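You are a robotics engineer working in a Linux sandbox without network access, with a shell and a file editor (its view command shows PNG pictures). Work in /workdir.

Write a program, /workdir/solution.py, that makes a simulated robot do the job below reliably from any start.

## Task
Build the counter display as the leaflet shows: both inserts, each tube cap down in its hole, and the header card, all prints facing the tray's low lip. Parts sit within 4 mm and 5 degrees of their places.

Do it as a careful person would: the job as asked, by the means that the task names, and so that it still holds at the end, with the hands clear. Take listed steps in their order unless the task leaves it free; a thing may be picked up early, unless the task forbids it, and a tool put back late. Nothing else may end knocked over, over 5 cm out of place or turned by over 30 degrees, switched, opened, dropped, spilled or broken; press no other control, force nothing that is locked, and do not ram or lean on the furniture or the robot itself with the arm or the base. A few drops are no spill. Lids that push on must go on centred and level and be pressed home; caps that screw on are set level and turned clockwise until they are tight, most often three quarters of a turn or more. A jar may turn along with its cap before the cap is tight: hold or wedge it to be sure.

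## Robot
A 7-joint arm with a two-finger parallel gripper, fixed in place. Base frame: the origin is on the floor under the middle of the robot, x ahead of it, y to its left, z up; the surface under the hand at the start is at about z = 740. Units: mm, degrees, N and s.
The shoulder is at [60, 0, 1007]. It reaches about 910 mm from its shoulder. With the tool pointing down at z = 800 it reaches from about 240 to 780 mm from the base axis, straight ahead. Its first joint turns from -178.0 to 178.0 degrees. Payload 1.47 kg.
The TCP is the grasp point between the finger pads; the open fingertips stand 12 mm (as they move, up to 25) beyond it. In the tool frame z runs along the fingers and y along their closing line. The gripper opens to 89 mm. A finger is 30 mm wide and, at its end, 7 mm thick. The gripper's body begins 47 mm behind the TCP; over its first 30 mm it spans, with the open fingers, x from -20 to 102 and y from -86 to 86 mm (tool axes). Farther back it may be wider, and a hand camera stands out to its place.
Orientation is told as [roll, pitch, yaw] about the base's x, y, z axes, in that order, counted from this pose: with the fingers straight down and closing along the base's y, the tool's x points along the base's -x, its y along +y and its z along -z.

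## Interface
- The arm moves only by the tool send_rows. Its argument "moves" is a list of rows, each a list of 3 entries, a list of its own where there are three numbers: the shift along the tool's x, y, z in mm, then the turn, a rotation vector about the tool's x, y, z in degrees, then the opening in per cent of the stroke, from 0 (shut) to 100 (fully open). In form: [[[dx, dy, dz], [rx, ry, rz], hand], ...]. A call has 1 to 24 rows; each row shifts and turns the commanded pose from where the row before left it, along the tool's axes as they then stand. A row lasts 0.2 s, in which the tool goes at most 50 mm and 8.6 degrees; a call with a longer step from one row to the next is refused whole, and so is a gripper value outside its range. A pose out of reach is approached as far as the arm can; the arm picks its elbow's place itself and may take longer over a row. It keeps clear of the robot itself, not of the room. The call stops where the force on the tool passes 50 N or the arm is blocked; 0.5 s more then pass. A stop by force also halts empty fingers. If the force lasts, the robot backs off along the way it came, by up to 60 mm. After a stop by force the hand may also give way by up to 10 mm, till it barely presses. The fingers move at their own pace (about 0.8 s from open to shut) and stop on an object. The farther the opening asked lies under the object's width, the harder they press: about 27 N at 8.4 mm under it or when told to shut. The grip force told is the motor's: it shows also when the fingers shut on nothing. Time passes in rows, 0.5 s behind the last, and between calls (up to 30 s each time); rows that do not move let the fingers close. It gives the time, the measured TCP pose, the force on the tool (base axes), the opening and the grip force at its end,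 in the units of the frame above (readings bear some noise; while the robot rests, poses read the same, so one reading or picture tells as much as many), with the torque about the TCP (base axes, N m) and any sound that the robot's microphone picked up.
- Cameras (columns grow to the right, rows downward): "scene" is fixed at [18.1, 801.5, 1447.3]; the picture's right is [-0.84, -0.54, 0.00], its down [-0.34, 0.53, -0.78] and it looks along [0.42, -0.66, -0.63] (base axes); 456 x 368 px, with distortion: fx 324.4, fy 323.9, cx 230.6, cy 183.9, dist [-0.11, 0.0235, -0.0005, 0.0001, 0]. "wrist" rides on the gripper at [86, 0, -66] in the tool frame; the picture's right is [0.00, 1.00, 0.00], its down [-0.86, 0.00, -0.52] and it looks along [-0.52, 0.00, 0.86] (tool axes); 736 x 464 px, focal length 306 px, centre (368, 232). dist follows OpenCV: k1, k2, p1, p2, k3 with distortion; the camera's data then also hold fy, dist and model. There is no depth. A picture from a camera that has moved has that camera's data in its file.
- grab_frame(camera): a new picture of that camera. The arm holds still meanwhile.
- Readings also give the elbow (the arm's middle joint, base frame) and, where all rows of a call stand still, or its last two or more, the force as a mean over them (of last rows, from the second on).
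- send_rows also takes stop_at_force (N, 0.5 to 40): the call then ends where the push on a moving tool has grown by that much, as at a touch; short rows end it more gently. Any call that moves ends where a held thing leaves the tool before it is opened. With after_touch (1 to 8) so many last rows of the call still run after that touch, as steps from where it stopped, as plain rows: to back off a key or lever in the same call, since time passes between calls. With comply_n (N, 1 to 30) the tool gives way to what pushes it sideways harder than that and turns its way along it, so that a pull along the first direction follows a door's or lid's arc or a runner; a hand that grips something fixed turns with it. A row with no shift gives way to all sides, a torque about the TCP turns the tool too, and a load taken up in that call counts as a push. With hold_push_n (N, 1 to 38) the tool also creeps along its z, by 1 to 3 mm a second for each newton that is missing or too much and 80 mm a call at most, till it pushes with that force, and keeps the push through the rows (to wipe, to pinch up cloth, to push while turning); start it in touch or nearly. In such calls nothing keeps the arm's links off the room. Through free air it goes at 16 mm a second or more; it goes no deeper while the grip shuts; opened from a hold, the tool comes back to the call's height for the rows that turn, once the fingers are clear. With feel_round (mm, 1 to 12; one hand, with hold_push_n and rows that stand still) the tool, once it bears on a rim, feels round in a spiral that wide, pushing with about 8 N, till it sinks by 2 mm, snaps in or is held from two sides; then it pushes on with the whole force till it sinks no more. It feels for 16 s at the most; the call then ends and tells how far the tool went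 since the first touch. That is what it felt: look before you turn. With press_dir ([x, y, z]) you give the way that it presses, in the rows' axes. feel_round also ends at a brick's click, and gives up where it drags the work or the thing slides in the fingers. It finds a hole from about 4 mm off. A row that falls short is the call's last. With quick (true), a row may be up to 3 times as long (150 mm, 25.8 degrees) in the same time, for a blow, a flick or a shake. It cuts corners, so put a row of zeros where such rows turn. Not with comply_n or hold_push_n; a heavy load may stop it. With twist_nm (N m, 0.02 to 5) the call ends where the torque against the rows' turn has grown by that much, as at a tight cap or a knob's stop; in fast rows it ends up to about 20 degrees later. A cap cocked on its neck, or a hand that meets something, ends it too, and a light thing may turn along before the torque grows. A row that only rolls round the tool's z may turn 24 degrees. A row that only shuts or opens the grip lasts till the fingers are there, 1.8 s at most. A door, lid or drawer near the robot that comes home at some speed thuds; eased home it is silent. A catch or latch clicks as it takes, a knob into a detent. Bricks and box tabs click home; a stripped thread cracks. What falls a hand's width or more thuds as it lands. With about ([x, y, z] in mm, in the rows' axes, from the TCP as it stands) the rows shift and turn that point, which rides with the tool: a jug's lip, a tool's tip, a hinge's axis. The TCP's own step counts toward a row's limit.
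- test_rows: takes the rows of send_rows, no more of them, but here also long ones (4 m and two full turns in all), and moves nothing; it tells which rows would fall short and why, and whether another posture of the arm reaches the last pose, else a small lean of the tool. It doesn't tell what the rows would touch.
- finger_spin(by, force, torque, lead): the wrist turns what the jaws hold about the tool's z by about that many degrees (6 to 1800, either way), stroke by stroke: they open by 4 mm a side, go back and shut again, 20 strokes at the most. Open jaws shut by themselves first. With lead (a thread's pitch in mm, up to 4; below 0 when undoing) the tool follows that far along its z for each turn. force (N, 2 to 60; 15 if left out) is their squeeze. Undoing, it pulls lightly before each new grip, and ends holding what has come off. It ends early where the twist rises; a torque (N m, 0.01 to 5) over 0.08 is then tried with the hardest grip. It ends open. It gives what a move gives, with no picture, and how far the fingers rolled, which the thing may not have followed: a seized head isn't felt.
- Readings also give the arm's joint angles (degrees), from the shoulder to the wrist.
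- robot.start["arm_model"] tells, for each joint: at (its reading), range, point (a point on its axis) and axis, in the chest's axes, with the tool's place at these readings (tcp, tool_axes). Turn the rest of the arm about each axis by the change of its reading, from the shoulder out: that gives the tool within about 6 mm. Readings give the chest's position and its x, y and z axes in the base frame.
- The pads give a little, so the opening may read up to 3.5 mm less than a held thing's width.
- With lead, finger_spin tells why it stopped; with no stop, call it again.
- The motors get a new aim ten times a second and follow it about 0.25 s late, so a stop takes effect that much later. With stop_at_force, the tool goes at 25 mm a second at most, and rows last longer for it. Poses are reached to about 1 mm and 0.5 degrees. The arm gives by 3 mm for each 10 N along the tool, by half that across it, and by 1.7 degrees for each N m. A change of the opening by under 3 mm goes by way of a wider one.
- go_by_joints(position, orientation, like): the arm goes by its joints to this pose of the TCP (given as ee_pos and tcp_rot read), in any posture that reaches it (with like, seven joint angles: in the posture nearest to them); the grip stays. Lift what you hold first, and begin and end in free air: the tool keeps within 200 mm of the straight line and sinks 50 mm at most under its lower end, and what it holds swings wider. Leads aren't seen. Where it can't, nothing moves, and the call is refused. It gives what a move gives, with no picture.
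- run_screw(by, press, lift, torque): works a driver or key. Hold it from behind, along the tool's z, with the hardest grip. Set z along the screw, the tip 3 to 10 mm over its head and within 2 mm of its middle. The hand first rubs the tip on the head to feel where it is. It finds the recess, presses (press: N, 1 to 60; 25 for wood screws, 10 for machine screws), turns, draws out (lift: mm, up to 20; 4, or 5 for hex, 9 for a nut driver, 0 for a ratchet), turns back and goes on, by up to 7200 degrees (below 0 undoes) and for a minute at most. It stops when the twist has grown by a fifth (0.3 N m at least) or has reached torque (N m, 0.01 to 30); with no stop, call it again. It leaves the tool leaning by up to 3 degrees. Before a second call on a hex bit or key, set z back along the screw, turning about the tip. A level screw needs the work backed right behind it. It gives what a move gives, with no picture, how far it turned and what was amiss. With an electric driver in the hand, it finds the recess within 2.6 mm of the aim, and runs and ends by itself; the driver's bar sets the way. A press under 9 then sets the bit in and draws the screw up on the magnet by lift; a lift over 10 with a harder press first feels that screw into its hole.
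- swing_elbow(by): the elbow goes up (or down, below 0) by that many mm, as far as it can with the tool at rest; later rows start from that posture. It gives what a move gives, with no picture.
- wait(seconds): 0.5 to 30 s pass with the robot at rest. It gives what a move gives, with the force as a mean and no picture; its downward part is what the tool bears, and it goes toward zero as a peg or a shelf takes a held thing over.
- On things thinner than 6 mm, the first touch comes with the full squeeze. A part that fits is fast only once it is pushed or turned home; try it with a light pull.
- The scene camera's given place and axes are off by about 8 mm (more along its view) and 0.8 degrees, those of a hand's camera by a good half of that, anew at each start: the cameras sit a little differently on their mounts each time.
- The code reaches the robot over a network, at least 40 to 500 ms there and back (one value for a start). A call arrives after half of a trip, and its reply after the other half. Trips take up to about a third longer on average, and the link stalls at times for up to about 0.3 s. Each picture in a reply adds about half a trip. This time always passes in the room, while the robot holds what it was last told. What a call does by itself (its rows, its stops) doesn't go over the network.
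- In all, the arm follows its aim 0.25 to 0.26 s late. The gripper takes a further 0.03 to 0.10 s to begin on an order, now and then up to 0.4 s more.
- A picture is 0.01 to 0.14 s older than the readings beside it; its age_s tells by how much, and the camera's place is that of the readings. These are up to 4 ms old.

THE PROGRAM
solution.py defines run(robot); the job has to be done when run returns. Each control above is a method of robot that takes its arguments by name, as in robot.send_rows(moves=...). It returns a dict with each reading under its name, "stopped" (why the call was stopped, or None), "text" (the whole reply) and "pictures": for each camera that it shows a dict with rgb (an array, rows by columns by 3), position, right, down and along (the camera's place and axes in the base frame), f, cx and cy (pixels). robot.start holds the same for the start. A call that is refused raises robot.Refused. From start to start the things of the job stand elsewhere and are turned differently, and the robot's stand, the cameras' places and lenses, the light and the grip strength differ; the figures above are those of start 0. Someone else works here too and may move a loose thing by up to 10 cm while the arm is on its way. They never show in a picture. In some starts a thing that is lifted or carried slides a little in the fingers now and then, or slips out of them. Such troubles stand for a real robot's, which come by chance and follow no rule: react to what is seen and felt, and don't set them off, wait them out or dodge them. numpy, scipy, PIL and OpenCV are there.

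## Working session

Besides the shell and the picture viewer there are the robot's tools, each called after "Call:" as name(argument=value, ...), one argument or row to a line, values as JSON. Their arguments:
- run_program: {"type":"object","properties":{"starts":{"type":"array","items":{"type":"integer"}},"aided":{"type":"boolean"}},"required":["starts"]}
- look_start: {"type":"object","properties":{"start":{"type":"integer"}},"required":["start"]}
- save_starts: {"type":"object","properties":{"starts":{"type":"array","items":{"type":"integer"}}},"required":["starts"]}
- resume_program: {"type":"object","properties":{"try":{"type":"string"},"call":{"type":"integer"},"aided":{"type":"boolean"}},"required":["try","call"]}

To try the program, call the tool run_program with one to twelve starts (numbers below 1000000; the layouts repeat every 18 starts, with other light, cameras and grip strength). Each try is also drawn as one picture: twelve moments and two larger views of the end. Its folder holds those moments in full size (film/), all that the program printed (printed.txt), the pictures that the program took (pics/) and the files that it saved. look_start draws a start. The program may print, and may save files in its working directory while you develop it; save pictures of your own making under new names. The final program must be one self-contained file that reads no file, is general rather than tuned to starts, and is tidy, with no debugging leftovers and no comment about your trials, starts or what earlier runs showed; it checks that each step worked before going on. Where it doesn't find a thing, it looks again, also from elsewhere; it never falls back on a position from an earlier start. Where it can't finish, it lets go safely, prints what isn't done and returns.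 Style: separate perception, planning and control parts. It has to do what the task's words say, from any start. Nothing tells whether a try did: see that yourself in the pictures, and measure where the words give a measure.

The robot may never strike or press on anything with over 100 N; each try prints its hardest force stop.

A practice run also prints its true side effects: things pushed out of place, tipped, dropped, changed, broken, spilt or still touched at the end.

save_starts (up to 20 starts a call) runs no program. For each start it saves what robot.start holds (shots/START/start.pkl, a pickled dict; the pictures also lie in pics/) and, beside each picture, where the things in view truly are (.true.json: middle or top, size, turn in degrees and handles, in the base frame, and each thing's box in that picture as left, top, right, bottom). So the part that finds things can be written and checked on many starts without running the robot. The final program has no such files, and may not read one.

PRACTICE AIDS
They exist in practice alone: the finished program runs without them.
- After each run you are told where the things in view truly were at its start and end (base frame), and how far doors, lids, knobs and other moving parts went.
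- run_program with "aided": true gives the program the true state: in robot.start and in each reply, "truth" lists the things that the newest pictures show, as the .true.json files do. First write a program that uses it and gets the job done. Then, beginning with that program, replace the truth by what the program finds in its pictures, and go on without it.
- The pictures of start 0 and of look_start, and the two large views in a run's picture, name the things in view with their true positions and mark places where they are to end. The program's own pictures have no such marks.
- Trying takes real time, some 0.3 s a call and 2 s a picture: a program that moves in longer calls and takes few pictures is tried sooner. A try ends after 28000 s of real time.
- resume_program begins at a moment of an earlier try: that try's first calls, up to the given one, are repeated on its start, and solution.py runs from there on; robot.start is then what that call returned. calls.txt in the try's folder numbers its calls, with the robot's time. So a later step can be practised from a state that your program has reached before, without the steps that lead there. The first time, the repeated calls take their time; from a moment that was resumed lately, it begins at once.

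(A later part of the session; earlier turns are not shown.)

Call:
run_program(
  starts=[0,1,2,3,4,5,6,7,8,9,10,11],
  aided=true,
)

```text
start 0: the program ran to its end; ended at 956 s after 629 calls; force stops 0; side effects: none; picture: runs/039_start0/film.png
truly, at the start (base frame, mm): display tray middle [526.0, 145.0, 759.0], turned 89.0 degrees; tall display insert middle [532.0, 418.0, 767.0], turned 97.0 degrees; low display insert middle [425.0, 373.0, 756.0], turned -92.0 degrees; header card middle [622.0, -160.0, 848.0], turned -130.0 degrees; body cream travel tube middle [368.0, 531.0, 748.0], turned -82.0 degrees; body cream travel tube middle [312.0, -141.0, 748.0], turned -85.0 degrees; foot balm travel tube middle [309.0, 340.0, 748.0], turned -90.0 degrees; foot balm travel tube middle [406.0, -322.0, 748.0], turned -64.0 degrees; foot balm travel tube middle [370.0, -8.0, 748.0], turned -85.0 degrees; hand cream travel tube middle [321.0, 442.0, 748.0], turned -92.0 degrees; hand cream travel tube middle [323.0, -220.0, 748.0], turned -78.0 degrees; hand cream travel tube middle [288.0, 200.0, 748.0], turned -103.0 degrees; slotted block middle [624.0, -162.0, 757.0], turned -130.0 degrees
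truly, at the end (base frame, mm): display tray middle [526.0, 145.0, 759.0], turned 89.0 degrees; tall display insert middle [500.0, 145.0, 771.0], turned 89.0 degrees; low display insert middle [557.0, 144.0, 760.0], turned -91.0 degrees; header card middle [530.0, -67.0, 772.0], turned -134.0 degrees; body cream travel tube middle [500.0, 123.0, 830.0], turned 89.0 degrees; body cream travel tube middle [499.0, 75.0, 830.0], turned 88.0 degrees; foot balm travel tube middle [501.0, 217.0, 830.0], turned 89.0 degrees; foot balm travel tube middle [555.0, 74.0, 808.0], turned 89.0 degrees; foot balm travel tube middle [501.0, 169.0, 830.0], turned 89.0 degrees; hand cream travel tube middle [557.0, 168.0, 808.0], turned 89.0 degrees; hand cream travel tube middle [557.0, 215.0, 808.0], turned 89.0 degrees; hand cream travel tube middle [555.0, 121.0, 808.0], turned 89.0 degrees
['Stopped: test ends. Not done: card.'] troubles 2 finds 1 misfits 0
calls 629 pics 81 sim 956 real 628 cpu 71  END card [233.4, 137.0, 78.0] rest [1.8, 1.0, 0.0]

start 1: the program ran to its end; ended at 935 s after 611 calls; force stops 0; side effects: none; picture: runs/039_start1/film.png
truly, at the start (base frame, mm): display tray middle [490.0, 58.0, 759.0], turned -180.0 degrees; tall display insert middle [679.0, 194.0, 767.0], turned -177.0 degrees; low display insert middle [650.0, 477.0, 756.0], turned -45.0 degrees; header card middle [776.0, -182.0, 848.0], turned -109.0 degrees; body cream travel tube middle [445.0, 466.0, 748.0], turned -97.0 degrees; body cream travel tube middle [534.0, -137.0, 748.0], turned -81.0 degrees; foot balm travel tube middle [463.0, 342.0, 748.0], turned -87.0 degrees; foot balm travel tube middle [563.0, -285.0, 748.0], turned -90.0 degrees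; foot balm travel tube middle [521.0, -57.0, 748.0], turned -85.0 degrees; hand cream travel tube middle [587.0, 295.0, 748.0], turned -128.0 degrees; hand cream travel tube middle [443.0, -231.0, 748.0], turned -119.0 degrees; hand cream travel tube middle [456.0, 261.0, 748.0], turned -63.0 degrees
truly, at the end (base frame, mm): display tray middle [491.0, 58.0, 759.0], turned -180.0 degrees; tall display insert middle [491.0, 33.0, 771.0], turned -179.0 degrees; low display insert middle [490.0, 90.0, 760.0], turned 0.0 degrees; header card middle [663.0, -63.0, 761.0], turned -133.0 degrees; body cream travel tube middle [561.0, 34.0, 830.0], turned -158.0 degrees; body cream travel tube middle [514.0, 33.0, 830.0], turned -179.0 degrees; foot balm travel tube middle [468.0, 33.0, 830.0], turned -179.0 degrees; foot balm travel tube middle [561.0, 90.0, 808.0], turned -180.0 degrees; foot balm travel tube middle [420.0, 31.0, 830.0], turned -179.0 degrees; hand cream travel tube middle [467.0, 90.0, 808.0], turned -180.0 degrees; hand cream travel tube middle [514.0, 91.0, 808.0], turned -180.0 degrees; hand cream travel tube middle [420.0, 90.0, 808.0], turned -180.0 degrees
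['Stopped: test ends. Not done: card.'] troubles 1 finds 0 misfits 0
calls 611 pics 82 sim 935 real 602 cpu 50  END card [200.9, 47.0, 79.0] rest [1.9, 22.0, 0.0]

start 2: the program ran to its end; ended at 1263 s after 693 calls; force stops 0; side effects: none; picture: runs/039_start2/film.png
truly, at the start (base frame, mm): display tray middle [635.0, 79.0, 759.0], turned 100.0 degrees; tall display insert middle [730.0, 349.0, 767.0], turned 101.0 degrees; low display insert middle [606.0, 310.0, 756.0], turned -74.0 degrees; header card middle [594.0, -248.0, 848.0], turned -99.0 degrees; body cream travel tube middle [543.0, 479.0, 748.0], turned -89.0 degrees; body cream travel tube middle [434.0, -193.0, 748.0], turned -97.0 degrees; foot balm travel tube middle [437.0, 269.0, 748.0], turned -92.0 degrees; foot balm travel tube middle [440.0, -358.0, 748.0], turned -120.0 degrees; foot balm travel tube middle [441.0, -76.0, 748.0], turned -103.0 degrees; hand cream travel tube middle [464.0, 331.0, 748.0], turned -91.0 degrees; hand cream travel tube middle [482.0, -265.0, 748.0], turned -97.0 degrees; hand cream travel tube middle [458.0, 150.0, 748.0], turned -60.0 degrees
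truly, at the end (base frame, mm): display tray middle [636.0, 79.0, 759.0], turned 100.0 degrees; tall display insert middle [611.0, 74.0, 771.0], turned -80.0 degrees; low display insert middle [666.0, 85.0, 760.0], turned -80.0 degrees; header card middle [636.0, -101.0, 779.0], turned 171.0 degrees; body cream travel tube middle [624.0, 11.0, 831.0], turned 112.0 degrees; body cream travel tube middle [617.0, 51.0, 830.0], turned 100.0 degrees; foot balm travel tube middle [608.0, 97.0, 830.0], turned 100.0 degrees; foot balm travel tube middle [677.0, 16.0, 808.0], turned 100.0 degrees; foot balm travel tube middle [599.0, 143.0, 830.0], turned 100.0 degrees; hand cream travel tube middle [661.0, 108.0, 808.0], turned 100.0 degrees; hand cream travel tube middle [670.0, 63.0, 808.0], turned 100.0 degrees; hand cream travel tube middle [653.0, 155.0, 808.0], turned 100.0 degrees
['Stopped: test ends. Not done: card.'] troubles 3 finds 2 misfits 0
calls 693 pics 89 sim 1262 real 783 cpu 71  END card [190.8, 71.0, 68.0] rest [5.9, 12.0, 9.0]

start 3: the program ran to its end; ended at 1012 s after 627 calls; force stops 0; side effects: none; picture: runs/039_start3/film.png
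truly, at the start (base frame, mm): display tray middle [622.0, 218.0, 759.0], turned -79.0 degrees; tall display insert middle [712.0, 468.0, 767.0], turned -69.0 degrees; low display insert middle [572.0, 551.0, 756.0], turned 73.0 degrees; header card middle [753.0, -16.0, 848.0], turned -101.0 degrees; body cream travel tube middle [446.0, 608.0, 748.0], turned -98.0 degrees; body cream travel tube middle [496.0, -30.0, 748.0], turned -84.0 degrees; foot balm travel tube middle [431.0, 430.0, 748.0], turned -105.0 degrees; foot balm travel tube middle [472.0, -212.0, 748.0], turned -100.0 degrees; foot balm travel tube middle [500.0, 48.0, 748.0], turned -103.0 degrees; hand cream travel tube middle [429.0, 507.0, 748.0], turned -76.0 degrees; hand cream travel tube middle [442.0, -111.0, 748.0], turned -72.0 degrees; hand cream travel tube middle [434.0, 312.0, 748.0], turned -61.0 degrees
truly, at the end (base frame, mm): display tray middle [624.0, 218.0, 759.0], turned -79.0 degrees; tall display insert middle [649.0, 225.0, 771.0], turned 101.0 degrees; low display insert middle [595.0, 214.0, 760.0], turned -79.0 degrees; header card middle [742.0, 154.0, 799.0], turned -90.0 degrees; body cream travel tube middle [635.0, 295.0, 830.0], turned -79.0 degrees; body cream travel tube middle [644.0, 249.0, 830.0], turned -79.0 degrees; foot balm travel tube middle [652.0, 202.0, 830.0], turned -80.0 degrees; foot balm travel tube middle [580.0, 283.0, 808.0], turned -79.0 degrees; foot balm travel tube middle [657.0, 154.0, 831.0], turned -84.0 degrees; hand cream travel tube middle [590.0, 237.0, 808.0], turned -78.0 degrees; hand cream travel tube middle [599.0, 192.0, 808.0], turned -79.0 degrees; hand cream travel tube middle [608.0, 145.0, 808.0], turned -78.0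 degrees
['Stopped: test ends. Not done: card.'] troubles 1 finds 0 misfits 0
calls 627 pics 82 sim 1012 real 625 cpu 52  END card [106.4, 11.0, 55.0] rest [5.4, 5.0, 9.0]

start 4: the program ran to its end; ended at 1156 s after 707 calls; force stops 0; side effects: none; picture: runs/039_start4/film.png
truly, at the start (base frame, mm): display tray middle [552.0, 208.0, 759.0], turned 101.0 degrees; tall display insert middle [565.0, 435.0, 767.0], turned -92.0 degrees; low display insert middle [485.0, 445.0, 756.0], turned -91.0 degrees; header card middle [614.0, -45.0, 848.0], turned -85.0 degrees; body cream travel tube middle [353.0, 565.0, 748.0], turned -103.0 degrees; body cream travel tube middle [484.0, -3.0, 748.0], turned -77.0 degrees; foot balm travel tube middle [378.0, 375.0, 748.0], turned -94.0 degrees; foot balm travel tube middle [431.0, -253.0, 748.0], turned -79.0 degrees; foot balm travel tube middle [334.0, 58.0, 748.0], turned -100.0 degrees; hand cream travel tube middle [362.0, 470.0, 748.0], turned -94.0 degrees; hand cream travel tube middle [444.0, -94.0, 748.0], turned -115.0 degrees; hand cream travel tube middle [349.0, 228.0, 748.0], turned -74.0 degrees
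truly, at the end (base frame, mm): display tray middle [552.0, 208.0, 759.0], turned 101.0 degrees; tall display insert middle [526.0, 203.0, 771.0], turned -79.0 degrees; low display insert middle [581.0, 213.0, 760.0], turned -79.0 degrees; header card middle [555.0, 79.0, 820.0], turned 1.0 degrees; body cream travel tube middle [530.0, 180.0, 830.0], turned 100.0 degrees; body cream travel tube middle [541.0, 140.0, 831.0], turned 104.0 degrees; foot balm travel tube middle [513.0, 272.0, 830.0], turned 101.0 degrees; foot balm travel tube middle [593.0, 143.0, 808.0], turned 101.0 degrees; foot balm travel tube middle [523.0, 227.0, 830.0], turned 100.0 degrees; hand cream travel tube middle [569.0, 282.0, 808.0], turned 101.0 degrees; hand cream travel tube middle [576.0, 236.0, 808.0], turned 101.0 degrees; hand cream travel tube middle [585.0, 190.0, 808.0], turned 101.0 degrees; slotted block middle [617.0, -45.0, 757.0], turned -85.0 degrees
['Stopped: test ends. Not done: card.'] troubles 4 finds 3 misfits 0
calls 707 pics 95 sim 1156 real 709 cpu 69  END card [134.6, 100.0, 38.0] rest [6.1, 3.0, 10.0]

start 5: the program ran to its end; ended at 895 s after 618 calls; force stops 0; side effects: none; picture: runs/039_start5/film.png
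truly, at the start (base frame, mm): display tray middle [498.0, 141.0, 759.0], turned -28.0 degrees; tall display insert middle [578.0, 474.0, 767.0], turned -84.0 degrees; low display insert middle [476.0, 383.0, 756.0], turned -96.0 degrees; header card middle [494.0, -116.0, 848.0], turned -90.0 degrees; body cream travel tube middle [369.0, 535.0, 748.0], turned -96.0 degrees; body cream travel tube middle [366.0, -88.0, 748.0], turned -85.0 degrees; foot balm travel tube middle [363.0, 383.0, 748.0], turned -87.0 degrees; foot balm travel tube middle [427.0, -285.0, 748.0], turned -108.0 degrees; foot balm travel tube middle [361.0, -9.0, 748.0], turned -95.0 degrees; hand cream travel tube middle [345.0, 464.0, 748.0], turned -104.0 degrees; hand cream travel tube middle [352.0, -198.0, 748.0], turned -92.0 degrees; hand cream travel tube middle [338.0, 295.0, 748.0], turned -110.0 degrees; slotted block middle [497.0, -116.0, 757.0], turned -90.0 degrees
truly, at the end (base frame, mm): display tray middle [499.0, 142.0, 759.0], turned -27.0 degrees; tall display insert middle [511.0, 165.0, 771.0], turned -27.0 degrees; low display insert middle [485.0, 115.0, 760.0], turned 153.0 degrees; header card middle [611.0, -9.0, 761.0], turned -47.0 degrees; body cream travel tube middle [491.0, 176.0, 830.0], turned -27.0 degrees; body cream travel tube middle [449.0, 197.0, 830.0], turned -28.0 degrees; foot balm travel tube middle [574.0, 132.0, 830.0], turned -27.0 degrees; foot balm travel tube middle [422.0, 147.0, 808.0], turned -28.0 degrees; foot balm travel tube middle [533.0, 154.0, 830.0], turned -28.0 degrees; hand cream travel tube middle [548.0, 82.0, 808.0], turned -25.0 degrees; hand cream travel tube middle [506.0, 104.0, 808.0], turned -28.0 degrees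; hand cream travel tube middle [464.0, 125.0, 808.0], turned -28.0 degrees; slotted block middle [496.0, -116.0, 757.0], turned -90.0 degrees
['Stopped: test ends. Not done: card.'] troubles 1 finds 0 misfits 0
calls 618 pics 77 sim 895 real 578 cpu 63  END card [235.6, 20.0, 90.0] rest [1.7, 2.0, 0.0]

start 6: the program ran to its end; ended at 1490 s after 841 calls; force stops 0; side effects: none; picture: runs/039_start6/film.png
truly, at the start (base frame, mm): display tray middle [559.0, 149.0, 759.0], turned -112.0 degrees; tall display insert middle [601.0, 387.0, 767.0], turned 115.0 degrees; low display insert middle [464.0, 401.0, 756.0], turned -105.0 degrees; header card middle [464.0, -135.0, 848.0], turned -90.0 degrees; body cream travel tube middle [432.0, 573.0, 748.0], turned -88.0 degrees; body cream travel tube middle [346.0, -87.0, 748.0], turned -99.0 degrees; foot balm travel tube middle [318.0, 378.0, 748.0], turned -97.0 degrees; foot balm travel tube middle [348.0, -266.0, 748.0], turned -90.0 degrees; foot balm travel tube middle [326.0, 96.0, 748.0], turned -121.0 degrees; hand cream travel tube middle [322.0, 469.0, 748.0], turned -77.0 degrees; hand cream travel tube middle [359.0, -182.0, 748.0], turned -92.0 degrees; hand cream travel tube middle [317.0, 218.0, 748.0], turned -105.0 degrees; slotted block middle [467.0, -135.0, 757.0], turned -90.0 degrees
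truly, at the end (base frame, mm): display tray middle [562.0, 150.0, 759.0], turned -112.0 degrees; tall display insert middle [585.0, 139.0, 771.0], turned 68.0 degrees; low display insert middle [533.0, 163.0, 760.0], turned -112.0 degrees; header card middle [636.0, -147.0, 746.0], turned -127.0 degrees; body cream travel tube middle [613.0, 205.0, 830.0], turned -112.0 degrees; body cream travel tube middle [595.0, 161.0, 830.0], turned -113.0 degrees; foot balm travel tube middle [577.0, 119.0, 830.0], turned -112.0 degrees; foot balm travel tube middle [560.0, 229.0, 808.0], turned -112.0 degrees; foot balm travel tube middle [559.0, 74.0, 830.0], turned -113.0 degrees; hand cream travel tube middle [543.0, 184.0, 808.0], turned -112.0 degrees; hand cream travel tube middle [524.0, 141.0, 808.0], turned -113.0 degrees; hand cream travel tube middle [507.0, 98.0, 808.0], turned -113.0 degrees; slotted block middle [467.0, -135.0, 757.0], turned -90.0 degrees
['Stopped: test ends. Not done: card.'] troubles 7 finds 6 misfits 0
calls 841 pics 115 sim 1490 real 936 cpu 139  END card [292.6, 15.0, 91.0] rest [2.0, 1.0, 0.0]

start 7: the program ran to its end; ended at 881 s after 568 calls; force stops 0; side effects: none; picture: runs/039_start7/film.png
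truly, at the start (base frame, mm): display tray middle [526.0, 82.0, 759.0], turned 164.0 degrees; tall display insert middle [601.0, 305.0, 767.0], turned -88.0 degrees; low display insert middle [554.0, 538.0, 756.0], turned 98.0 degrees; header card middle [716.0, -153.0, 848.0], turned -91.0 degrees; body cream travel tube middle [405.0, 515.0, 748.0], turned -86.0 degrees; body cream travel tube middle [434.0, -144.0, 748.0], turned -82.0 degrees; foot balm travel tube middle [424.0, 338.0, 748.0], turned -84.0 degrees; foot balm travel tube middle [431.0, -293.0, 748.0], turned -89.0 degrees; foot balm travel tube middle [404.0, -64.0, 748.0], turned -96.0 degrees; hand cream travel tube middle [412.0, 424.0, 748.0], turned -87.0 degrees; hand cream travel tube middle [414.0, -231.0, 748.0], turned -92.0 degrees; hand cream travel tube middle [444.0, 235.0, 748.0], turned -90.0 degrees
truly, at the end (base frame, mm): display tray middle [526.0, 82.0, 759.0], turned 164.0 degrees; tall display insert middle [519.0, 57.0, 771.0], turned 164.0 degrees; low display insert middle [536.0, 110.0, 760.0], turned 164.0 degrees; header card middle [599.0, -30.0, 808.0], turned -172.0 degrees; body cream travel tube middle [586.0, 44.0, 831.0], turned 170.0 degrees; body cream travel tube middle [542.0, 50.0, 830.0], turned 164.0 degrees; foot balm travel tube middle [497.0, 63.0, 830.0], turned 164.0 degrees; foot balm travel tube middle [604.0, 91.0, 808.0], turned 164.0 degrees; foot balm travel tube middle [452.0, 77.0, 830.0], turned 163.0 degrees; hand cream travel tube middle [513.0, 117.0, 808.0], turned 164.0 degrees; hand cream travel tube middle [558.0, 103.0, 808.0], turned 164.0 degrees; hand cream travel tube middle [469.0, 130.0, 808.0], turned 164.0 degrees
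['Stopped: test ends. Not done: card.'] troubles 1 finds 0 misfits 0
calls 568 pics 78 sim 881 real 560 cpu 47  END card [111.1, 24.0, 48.0] rest [5.9, 6.0, 10.0]

start 8: the program ran to its end; ended at 1075 s after 631 calls; force stops 0; side effects: none; picture: runs/039_start8/film.png
truly, at the start (base frame, mm): display tray middle [660.0, 84.0, 759.0], turned 88.0 degrees; tall display insert middle [740.0, 408.0, 767.0], turned 88.0 degrees; low display insert middle [650.0, 321.0, 756.0], turned 99.0 degrees; header card middle [717.0, -153.0, 848.0], turned -83.0 degrees; body cream travel tube middle [571.0, 477.0, 748.0], turned -106.0 degrees; body cream travel tube middle [554.0, -135.0, 748.0], turned -97.0 degrees; foot balm travel tube middle [506.0, 339.0, 748.0], turned -94.0 degrees; foot balm travel tube middle [504.0, -318.0, 748.0], turned -116.0 degrees; foot balm travel tube middle [516.0, 63.0, 748.0], turned -91.0 degrees; hand cream travel tube middle [509.0, 400.0, 748.0], turned -92.0 degrees; hand cream travel tube middle [592.0, -217.0, 748.0], turned -60.0 degrees; hand cream travel tube middle [508.0, 213.0, 748.0], turned -118.0 degrees
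truly, at the end (base frame, mm): display tray middle [659.0, 84.0, 759.0], turned 88.0 degrees; tall display insert middle [633.0, 85.0, 771.0], turned 88.0 degrees; low display insert middle [690.0, 84.0, 760.0], turned 88.0 degrees; header card middle [618.0, -35.0, 824.0], turned 179.0 degrees; body cream travel tube middle [632.0, 61.0, 830.0], turned 88.0 degrees; body cream travel tube middle [633.0, 19.0, 831.0], turned 90.0 degrees; foot balm travel tube middle [636.0, 157.0, 830.0], turned 88.0 degrees; foot balm travel tube middle [687.0, 14.0, 808.0], turned 88.0 degrees; foot balm travel tube middle [634.0, 109.0, 830.0], turned 88.0 degrees; hand cream travel tube middle [692.0, 156.0, 808.0], turned 88.0 degrees; hand cream travel tube middle [689.0, 61.0, 808.0], turned 88.0 degrees; hand cream travel tube middle [690.0, 108.0, 808.0], turned 88.0 degrees
['Stopped: test ends. Not done: card.'] troubles 1 finds 0 misfits 0
calls 631 pics 80 sim 1075 real 672 cpu 70  END card [124.0, 91.0, 34.0] rest [5.0, 2.0, 5.0]

start 9: the program ran to its end; ended at 1257 s after 842 calls; force stops 0; side effects: none; picture: runs/039_start9/film.png
truly, at the start (base frame, mm): display tray middle [516.0, 209.0, 759.0], turned 21.0 degrees; tall display insert middle [664.0, 458.0, 767.0], turned -99.0 degrees; low display insert middle [563.0, 567.0, 756.0], turned -83.0 degrees; header card middle [617.0, -57.0, 848.0], turned -101.0 degrees; body cream travel tube middle [400.0, 599.0, 748.0], turned -97.0 degrees; body cream travel tube middle [424.0, -33.0, 748.0], turned -78.0 degrees; foot balm travel tube middle [400.0, 425.0, 748.0], turned -91.0 degrees; foot balm travel tube middle [461.0, -209.0, 748.0], turned -100.0 degrees; foot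 balm travel tube middle [447.0, 65.0, 748.0], turned -85.0 degrees; hand cream travel tube middle [448.0, 523.0, 748.0], turned -98.0 degrees; hand cream travel tube middle [472.0, -130.0, 748.0], turned -89.0 degrees; hand cream travel tube middle [430.0, 348.0, 748.0], turned -92.0 degrees
truly, at the end (base frame, mm): display tray middle [567.0, 233.0, 759.0], turned 21.0 degrees; tall display insert middle [556.0, 257.0, 771.0], turned -159.0 degrees; low display insert middle [578.0, 205.0, 760.0], turned 20.0 degrees; header card middle [460.0, 28.0, 741.0], turned -75.0 degrees; body cream travel tube middle [534.0, 249.0, 830.0], turned 21.0 degrees; body cream travel tube middle [491.0, 232.0, 830.0], turned 21.0 degrees; foot balm travel tube middle [622.0, 283.0, 830.0], turned 21.0 degrees; foot balm travel tube middle [512.0, 181.0, 808.0], turned 21.0 degrees; foot balm travel tube middle [579.0, 266.0, 830.0], turned 21.0 degrees; hand cream travel tube middle [643.0, 229.0, 808.0], turned 20.0 degrees; hand cream travel tube middle [600.0, 214.0, 808.0], turned 20.0 degrees; hand cream travel tube middle [556.0, 195.0, 808.0], turned 20.0 degrees; slotted block middle [620.0, -58.0, 757.0], turned -101.0 degrees
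['Stopped: test ends. Not done: card.'] troubles 5 finds 3 misfits 6
calls 842 pics 114 sim 1257 real 863 cpu 119  END card [292.4, 96.0, 90.0] rest [2.4, 1.0, 0.0]

start 10: the program ran to its end; ended at 1120 s after 700 calls; force stops 0; side effects: none; picture: runs/039_start10/film.png
truly, at the start (base frame, mm): display tray middle [614.0, 148.0, 759.0], turned 176.0 degrees; tall display insert middle [745.0, 378.0, 767.0], turned 93.0 degrees; low display insert middle [635.0, 501.0, 756.0], turned -92.0 degrees; header card middle [730.0, -160.0, 848.0], turned -103.0 degrees; body cream travel tube middle [491.0, 563.0, 748.0], turned -91.0 degrees; body cream travel tube middle [479.0, -91.0, 748.0], turned -100.0 degrees; foot balm travel tube middle [494.0, 372.0, 748.0], turned -96.0 degrees; foot balm travel tube middle [613.0, -287.0, 748.0], turned -59.0 degrees; foot balm travel tube middle [628.0, 1.0, 748.0], turned -89.0 degrees; hand cream travel tube middle [503.0, 478.0, 748.0], turned -103.0 degrees; hand cream travel tube middle [565.0, -201.0, 748.0], turned -91.0 degrees; hand cream travel tube middle [533.0, 304.0, 748.0], turned -97.0 degrees
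truly, at the end (base frame, mm): display tray middle [615.0, 147.0, 759.0], turned 176.0 degrees; tall display insert middle [612.0, 121.0, 771.0], turned 176.0 degrees; low display insert middle [617.0, 178.0, 760.0], turned -4.0 degrees; header card middle [690.0, 2.0, 772.0], turned 176.0 degrees; body cream travel tube middle [683.0, 115.0, 830.0], turned 179.0 degrees; body cream travel tube middle [636.0, 119.0, 830.0], turned 176.0 degrees; foot balm travel tube middle [589.0, 122.0, 830.0], turned 176.0 degrees; foot balm travel tube middle [688.0, 172.0, 808.0], turned 175.0 degrees; foot balm travel tube middle [542.0, 127.0, 830.0], turned 175.0 degrees; hand cream travel tube middle [594.0, 180.0, 808.0], turned 175.0 degrees; hand cream travel tube middle [642.0, 176.0, 808.0], turned 176.0 degrees; hand cream travel tube middle [547.0, 182.0, 808.0], turned 176.0 degrees
['Stopped: test ends. Not done: card.'] troubles 2 finds 1 misfits 0
calls 700 pics 93 sim 1120 real 695 cpu 66  END card [137.5, 0.0, 72.0] rest [1.9, 3.0, 0.0]

start 11: the program ran to its end; ended at 1054 s after 696 calls; force stops 0; side effects: none; picture: runs/039_start11/film.png
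truly, at the start (base frame, mm): display tray middle [699.0, 79.0, 759.0], turned 91.0 degrees; tall display insert middle [679.0, 330.0, 767.0], turned -84.0 degrees; low display insert middle [588.0, 328.0, 756.0], turned -94.0 degrees; header card middle [631.0, -195.0, 848.0], turned -97.0 degrees; body cream travel tube middle [562.0, 483.0, 748.0], turned -96.0 degrees; body cream travel tube middle [512.0, -186.0, 748.0], turned -87.0 degrees; foot balm travel tube middle [471.0, 281.0, 748.0], turned -81.0 degrees; foot balm travel tube middle [553.0, -349.0, 748.0], turned -64.0 degrees; foot balm travel tube middle [510.0, -112.0, 748.0], turned -78.0 degrees; hand cream travel tube middle [474.0, 385.0, 748.0], turned -111.0 degrees; hand cream travel tube middle [482.0, -260.0, 748.0], turned -105.0 degrees; hand cream travel tube middle [544.0, 108.0, 748.0], turned -83.0 degrees
truly, at the end (base frame, mm): display tray middle [698.0, 78.0, 759.0], turned 90.0 degrees; tall display insert middle [673.0, 78.0, 771.0], turned -90.0 degrees; low display insert middle [730.0, 79.0, 760.0], turned -89.0 degrees; header card middle [576.0, -173.0, 765.0], turned -9.0 degrees; body cream travel tube middle [673.0, 56.0, 830.0], turned 90.0 degrees; body cream travel tube middle [673.0, 8.0, 830.0], turned 89.0 degrees; foot balm travel tube middle [673.0, 150.0, 830.0], turned 90.0 degrees; foot balm travel tube middle [731.0, 10.0, 808.0], turned 91.0 degrees; foot balm travel tube middle [673.0, 102.0, 830.0], turned 90.0 degrees; hand cream travel tube middle [729.0, 150.0, 808.0], turned 91.0 degrees; hand cream travel tube middle [729.0, 103.0, 808.0], turned 91.0 degrees; hand cream travel tube middle [730.0, 56.0, 808.0], turned 91.0 degrees
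['Stopped: test ends. Not done: card.'] troubles 2 finds 1 misfits 0
calls 696 pics 85 sim 1054 real 722 cpu 92  END card [270.6, 99.0, 90.0] rest [3.1, 1.0, 0.0]
```

```bash
cd /workdir && ls && ls dev dev/src && wc -l dev/src/*.py && cat dev/mk.sh && cat dev/src/a_head.py dev/src/b_parts.py
```

```text
dev
pics
runs
shots
solution.py
start0
view
dev:
arm2.py
base.py
cal005.pkl
col.py
col2.py
crop.py
crops.py
debug.py
drops.py
ed.py
fk0.py
geo.py
kin.py
leaf.py
leaf2.py
leaf3.py
lg.sh
meas.py
mk.sh
mont.py
pt.py
sheet.py
show.py
show2.py
slips.py
slips2.py
src
src_v0
src_v1
src_v2
src_v3
src_v4
src_v5
src_v6
src_v7
t.py
t1.py
t10.py
t11.py
t12.py
t13.py
t14.py
t15.py
t16.py
t17.py
t2.py
t3.py
t5.py
t6.py
t7.py
t8.py
t9.py

dev/src:
a_head.py
b_parts.py
c_see.py
d_stock.py
e_plan.py
f_control.py
g_scout.py
h_job.py
    95 dev/src/a_head.py
   248 dev/src/b_parts.py
   384 dev/src/c_see.py
   116 dev/src/d_stock.py
   632 dev/src/e_plan.py
   132 dev/src/f_control.py
   236 dev/src/g_scout.py
   409 dev/src/h_job.py
  2252 total
#!/bin/sh
# mk.sh | mk.sh final | mk.sh resume RUNDIR K [END]
cd /workdir; cat dev/src/*.py > solution.py; [ "$1" = final ] || cat dev/debug.py >> solution.py
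if [ "$1" = resume ]; then echo "RESUME='/workdir/runs/$2/state$3.pk'; RESUME_END=${4:-11}" >> solution.py; grep "=== FILL $3 " runs/$2/log.txt; fi
python3 -m py_compile solution.py; python3 -m pyflakes solution.py 2>/dev/null | head; rm -rf __pycache__
[ -n "$DROPS" ] && echo "DROPS=$DROPS" >> solution.py; true
"""Builds the counter display: two inserts, eight tubes and the header card go into the tray.

Units are millimetres, degrees and newtons. Poses are 4 x 4 matrices in the base frame.
"""
import collections
import copy
import itertools
from dataclasses import dataclass, field, replace

import cv2
import numpy as np
from scipy.sparse.csgraph import dijkstra
from scipy.spatial.transform import Rotation


# ======================================================================================
# Geometry
# ======================================================================================

UP = np.array([0.0, 0, 1])


def frame(at=(0, 0, 0), yaw=0.0, pitch=0.0, roll=0.0):
    """The pose at a point, rolled about x, then pitched about y, then turned about z."""
    pose = np.eye(4)
    pose[:3, :3] = Rotation.from_euler("xyz", [roll, pitch, yaw], degrees=True).as_matrix()
    pose[:3, 3] = at
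    return pose


def twisted(twist):
    """The pose of a shift and a rotation vector."""
    pose = np.eye(4)
    pose[:3, :3] = Rotation.from_rotvec(twist[3:6], degrees=True).as_matrix()
    pose[:3, 3] = twist[:3]
    return pose


def twist_between(start, end):
    """The shift and the rotation vector that lead from one pose to another, in the first one's axes."""
    step = inverse(start) @ end
    return np.r_[step[:3, 3], Rotation.from_matrix(step[:3, :3]).as_rotvec(degrees=True)]


def apart(one, other):
    """The distance and the angle between two poses."""
    twist = twist_between(one, other)
    return np.linalg.norm(twist[:3]), np.linalg.norm(twist[3:])


def shifted(pose, shift):
    moved = pose.copy()
    moved[:3, 3] += shift
    return moved


def raised(pose, height):
    return shifted(pose, (0, 0, height))


def inverse(pose):
    return np.linalg.inv(pose)


def placed(poses, points):
    """Points given in the axes of one pose, or of a stack of poses, in the base frame."""
    return points @ np.swapaxes(poses[..., :3, :3], -1, -2) + poses[..., None, :3, 3]


def heading(pose):
    """The azimuth of a pose's x axis."""
    return np.degrees(np.arctan2(pose[1, 0], pose[0, 0]))


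def wrapped(angle):
    return (angle + 180) % 360 - 180


def unit(vectors):
    return vectors / np.maximum(np.linalg.norm(vectors, axis=-1, keepdims=True), 1e-9)


def lattice(xs, ys, zs):
    return np.array(list(itertools.product(xs, ys, zs)), float)


def circle(radius, centre, count=24):
    angles = np.linspace(0, 2 * np.pi, count, endpoint=False)
    return np.c_[np.cos(angles), np.sin(angles), 0 * angles] * radius + centre


def ramp(values, low, high):
    return np.clip((values - low) / (high - low), 0, 1)


# ======================================================================================
# The parts and the leaflet's plan
# ======================================================================================
# A part's origin is the middle of its underside, z is up and the print faces -y.
# The underside of a tube is its cap.

TABLE_HEIGHT = 740.0
TRAY_FLOOR, TRAY_RIM = 4.0, 38.0
WELL_FRONT, WELL_BACK, SLOT_MIDDLE = -60.4, 53.7, 58.7
INSERT_LENGTH, INSERT_WIDTH = 189.0, 55.0
INSERT_HEIGHTS = {"tall insert": 54.0, "low insert": 32.0}
INSERT_PLACES = {"tall insert": WELL_BACK - 28.4, "low insert": WELL_FRONT + 29.2}
HOLE_PITCH, HOLE_RADIUS, HOLE_DEPTH = 47.0, 13.4, 18.0
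HOLE_XS = HOLE_PITCH * np.array([-1.5, -0.5, 0.5, 1.5])
TUBE_LENGTH, CRIMP_WIDTH, CAP_RADIUS, CAP_HEIGHT = 100.0, 38.0, 12.0, 17.5
CARD_WIDTH, CARD_HEIGHT, CARD_THICKNESS, CARD_FOOT = 189.0, 200.0, 2.8, 8.0
TUBE_ROWS = {"tall insert": ("cream", "cream", "pink", "pink"), "low insert": ("pink", "green", "green", "green")}


@dataclass
class Patch:
    """Points that show a colour, or any other colour, to a camera on the side that they face."""
    colour: str
    points: np.ndarray
    shown: bool = True
    facing: tuple = None


@dataclass
class Rim:
    """Points on the border of a coloured surface, with the directions out of it and in which it faces.

    In pictures the colour ends there, or gives way to a "darker" or "paler" one.
    """
    colour: str
    points: np.ndarray
    outward: np.ndarray
    facing: np.ndarray
    beyond: str = "darker"


@dataclass
class Rest:
    """A way in which a part rests: its pose in the axes of a spot, and the patches that it shows.

    The spot may be raised by several heights and be turned in several ways. The first patch lies
    at the spot and is tried with the print toward the robot; the second is the one that tells most about the turn.
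    """
    pose: np.ndarray
    patches: list
    yaws: range
    pitches: range = range(1)
    rolls: range = range(1)
    heights: range = range(1)


@dataclass
class Shape:
    """What a part looks like and which room it takes.

    pieces:  the corners of the convex pieces that make up the part; colour fills its outline
    boxes:   (pose, half size) of boxes that cover it
    rests:   the ways in which it rests, the usual one first
    grain:   the step in which it is sought
    sure:    the share of its edges that a close view must show for it to be there
    """
    pieces: list
    colour: str
    boxes: list
    rests: dict
    rims: list = field(default_factory=list)
    grain: float = 8.0
    sure: float = 0.55

    def __post_init__(self):
        self.corners = np.vstack(self.pieces)
        self.middle = (self.corners.min(0) + self.corners.max(0)) / 2


def box(xs, ys, zs, pose=np.eye(4)):
    low, high = np.array([xs, ys, zs], float).T
    return pose @ frame((low + high) / 2), (high - low) / 2


def both(half):
    return (-half, half)


def tray_shape():
    side = [(-63.5, 0), (63.5, 0), (63.5, TRAY_RIM), (24, TRAY_RIM), (-63.5, 20)]
    around = np.r_[lattice(both(110), (-45, 0, 45), [25]), lattice((-75, -25, 25, 75), both(75), [25])]
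    patches = [Patch("brown", lattice([0], [0], (5, 15))),
               Patch("brown", lattice((-92, -45, 45, 92), (-56, 0, 56), [15])),
               Patch("brown", around, shown=False)]
    boxes = [box(both(99), both(63.5), (0, 20)), box(both(99), (WELL_BACK, 63.5), (0, TRAY_RIM)),
             box((-99, -96), (-30, 63.5), (0, TRAY_RIM)), box((96, 99), (-30, 63.5), (0, TRAY_RIM))]
    corners = np.array([(x, y, z) for x in both(99) for y, z in side], float)
    return Shape([corners], "brown", boxes, {"upright": Rest(np.eye(4), patches, range(-90, 90, 6))}, sure=0.5)


def insert_shape(height):
    xs, ys = both(INSERT_LENGTH / 2), both(INSERT_WIDTH / 2)
    spokes = circle(1, (0, 0, 0), 32)
    rims = [Rim("tan", HOLE_RADIUS * spokes + (x, 0, height), -spokes, UP) for x in HOLE_XS]
    for sign in both(1):
        rims += [Rim("tan", lattice(np.linspace(-92, 92, 47), [sign * ys[1]], [height]), (0, sign, 0), UP),
                 Rim("tan", lattice([sign * xs[1]], np.linspace(-25, 25, 13), [height]), (sign, 0, 0), UP)]
    around = np.r_[lattice(both(103), (-15, 15), [height]), lattice((-70, 0, 70), both(36), [height])]
    patches = [Patch("tan", lattice([0], [0], [height])),
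               Patch("tan", np.r_[lattice((-88, -47, 0, 47, 88), (-21, 21), [height]), lattice(both(47), [0], [height])]),
               Patch("bright tan", lattice(HOLE_XS, both(5), [height]), shown=False),
               Patch("bright tan", around, shown=False)]
    rests = {"upright": Rest(np.eye(4), patches, range(-90, 90, 5)),
             "askew": Rest(frame((0, 0, -height)), patches, range(-90, 90, 9), range(-12, 13, 12), range(-30, 31, 15),
                           range(int(height), int(height) + 50, 9))}
    return Shape([lattice(xs, ys, (0, height))], "tan", [box(xs, ys, (0, height))], rests, rims, grain=6.0)


def tube_section(height):
    """Half the width and half the thickness of a tube at a height."""
    return np.array([np.interp(height, (CAP_HEIGHT, 93), (CAP_RADIUS, half)) for half in (CRIMP_WIDTH / 2, 0.8)])


def tube_face(xs, zs):
    """Points on a tube's printed face."""
    return np.array([(x, -0.85 * tube_section(z)[1], z) for x in xs for z in zs])


def tube_shape(colour):
    sections = [circle(1, (0, 0, z), 32) * (*tube_section(z), 1) for z in (0, CAP_HEIGHT, 36, 55, 74, 93, TUBE_LENGTH)]
    body = np.r_[tube_face(both(6), (30, 45)), tube_face(both(9), (60, 75))]
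    beside = np.r_[lattice(both(20), [0], (10, 40)), lattice(both(25), [0], (70, 95)), lattice(both(8), [0], [109])]
    lying = [Patch(colour + " print", tube_face((-8, 0, 8), (42, 50, 58))), Patch(colour + " print", body),
             Patch(colour, np.r_[tube_face((-12, 0, 12), [90]), tube_face(both(5), [24])]),
             Patch("white", tube_face((-5, 0, 5), (5, 11))), Patch("table", beside),
             Patch(colour, tube_face([0], (-8, 7)), shown=False)]
    standing = [Patch(colour + " print", lattice([0], [0], (30, 55, 80))), Patch(colour + " print", body * (1, 0, 1)),
                Patch(colour, lattice((-12, 0, 12), [0], [88])),
                Patch(colour, np.r_[lattice([0], both(20), (25, 55)), lattice(both(10), both(12), [95])], shown=False)]
    print_up = frame((0, 0, 8), roll=-98) @ frame((0, 0, -TUBE_LENGTH / 2))
    neck, crimp = Patch(colour + " print", lattice([0], [0], (22, 30))), Patch(colour, lattice([0], [0], (88, 92)))
    aloft = [Patch(colour + " print", lattice([0], [0], (45, 60, 75))), Patch(colour, lattice(both(14), [0], (88, 96))),
             Patch(colour, np.r_[lattice(both(26), [0], [92]), lattice(both(12), [0], [108])], shown=False)]
    rests = {"lying": Rest(print_up, lying, range(-180, 180, 10)),
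             "upright": Rest(np.eye(4), standing, range(-90, 90, 10)),
             "askew": Rest(frame(pitch=90) @ frame((0, 0, -90)), [crimp, Patch("white", lattice([0], [0], (4, 12))), neck, *aloft],
                           range(-180, 180, 12), range(-84, 61, 12), range(0, 180, 45), range(3, 140, 6)),
             "wedged": Rest(frame((0, 0, -12)), [neck, crimp, *aloft],
                            range(-90, 90, 20), range(-30, 31, 6), range(-30, 31, 6), range(-6, 9, 7))}
    boxes = [box(both(15.5), both(12.5), (0, 55)), box(both(CRIMP_WIDTH / 2), both(7.5), (55, TUBE_LENGTH))]
    spokes = circle(1, (0, 0, 0), 32)
    rims = [Rim("coloured", sections[1], -UP, spokes, "paler"), Rim("cap", sections[0], -UP, spokes)]
    return Shape([np.r_[pair] for pair in zip(sections, sections[1:])], "part", boxes, rests, rims, grain=5.0, sure=0.5)


def card_shape():
    xs, ys, front = both(CARD_WIDTH / 2), both(CARD_THICKNESS / 2), (0, -1, 0)
    patches = [Patch("card", lattice([0], [0], (55, 90)), facing=front),
               Patch("card", lattice((-84, -40, 40, 84), [0], (55, 90)), facing=front),
               Patch("card", lattice(both(80), [0], (10, 25)), facing=front),
               Patch("card", lattice(both(106), [0], (20, 60, 100)), shown=False, facing=front),
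               Patch("pale", lattice(np.linspace(-80, 80, 7), [-3], (160, 188)), facing=front),
               Patch("white", lattice((-48, -16, 16, 48), [-16], [12]))]
    rims = [Rim("lit board", lattice(np.linspace(-90, 90, 16), [y], [CARD_HEIGHT]), (0, np.sign(y), 0), UP) for y in ys]
    for x in xs:
        end, across = (np.sign(x), 0, 0), np.linspace(-0.6, 0.6, 4)
        rims += [*[Rim("board", lattice([x], [y], np.arange(10, CARD_HEIGHT, 8)), (0, np.sign(y), 0), end) for y in ys],
                 Rim("board", lattice([x], across, [0]), -UP, end),
                 Rim("board", lattice([x], across, [CARD_HEIGHT]), UP, end, "paler")]
    return Shape([lattice(xs, ys, (0, CARD_HEIGHT))], "print", [box(xs, ys, (0, CARD_HEIGHT))],
                 {"upright": Rest(frame((0, 0, CARD_FOOT), roll=2), patches, range(-180, 180, 5))}, rims, sure=0.3)


def block_shape():
    xs, ys = both(60), both(35)
    return Shape([lattice(xs, ys, (0, 34))], "white", [box(xs, ys, (0, 34))], {})


def obstacle_shape():
    return Shape([lattice(both(40), both(40), (0, 60))], "part", [box(both(40), both(40), (0, 60))], {})


def leaflet_shape():
    slant = frame(roll=-27)
    sheet = lambda xs, zs: placed(slant, lattice(xs, [0], zs))
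    patches = [Patch("table", lattice([0], [-14], [0])),
               Patch("paper", sheet(np.linspace(-195, 195, 9), [9])),
               Patch("paper", sheet(both(198), (40, 80, 120))),
               Patch("coloured", sheet((35, 50, 65, 130, 150, 170), (42, 58))),
               Patch("table", lattice(np.linspace(-195, 195, 7), [-14], [0])),
               *[Patch("table", sheet([x], (3, 12, 21, 30))) for x in both(226)]]
    corners = np.r_[sheet(both(210), (0, 297)), lattice(both(210), [193], [0])]
    boxes = [box(both(210), (0, 60), (0, 297), slant), box(both(210), (60, 193), (0, 110))]
    return Shape([corners], "paper", boxes, {"upright": Rest(np.eye(4), patches, range(-135, -45, 3))}, grain=10.0)


def tin_shape():
    patches = [Patch("blue", lattice([0], [0], (15, 35))), Patch("blue", circle(22, (0, 0, 20), 8)),
               Patch("blue", circle(55, (0, 0, 5), 8), shown=False)]
    corners = np.r_[circle(35, (0, 0, 0)), circle(35, (0, 0, 110))]
    return Shape([corners], "part", [box(both(40), both(40), (0, 120))], {"upright": Rest(np.eye(4), patches, range(1))})


SHAPES = {"tray": tray_shape(), "card": card_shape(), "block": block_shape(), "leaflet": leaflet_shape(),
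          "tin": tin_shape(), "obstacle": obstacle_shape(),
          **{name: insert_shape(height) for name, height in INSERT_HEIGHTS.items()},
          **{colour + " tube": tube_shape(colour) for colour in ("cream", "pink", "green")}}


@dataclass(eq=False)
class Thing:
    """A part in the room. rest is how it rests, or "held", or "built" once in the display.

    riders are things that move with it, with their poses in its axes.
    """
    kind: str
    pose: np.ndarray
    rest: str = "upright"
    riders: tuple = ()

    @property
    def shape(self):
        return SHAPES[self.kind]

    @property
    def middle(self):
        return placed(self.pose, self.shape.middle[None])[0]

    @property
    def is_tube(self):
        return self.kind.endswith("tube")

    def at(self, pose, rest=None):
        return replace(self, pose=pose, rest=rest or self.rest)


def block_of(card):
    """The slotted block in which a card stands."""
    level = frame((*card.pose[:2, 3], card.pose[2, 3] - CARD_FOOT), heading(card.pose))
    return Thing("block", level)


def solids(things):
    """The boxes that cover some things: poses that map into each box's axes, and half sizes."""
    boxes = [(inverse(thing.pose @ pose), half) for thing in things for pose, half in thing.shape.boxes]
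    return np.reshape([pose for pose, _ in boxes], (-1, 4, 4)), np.reshape([half for _, half in boxes], (-1, 3))
```

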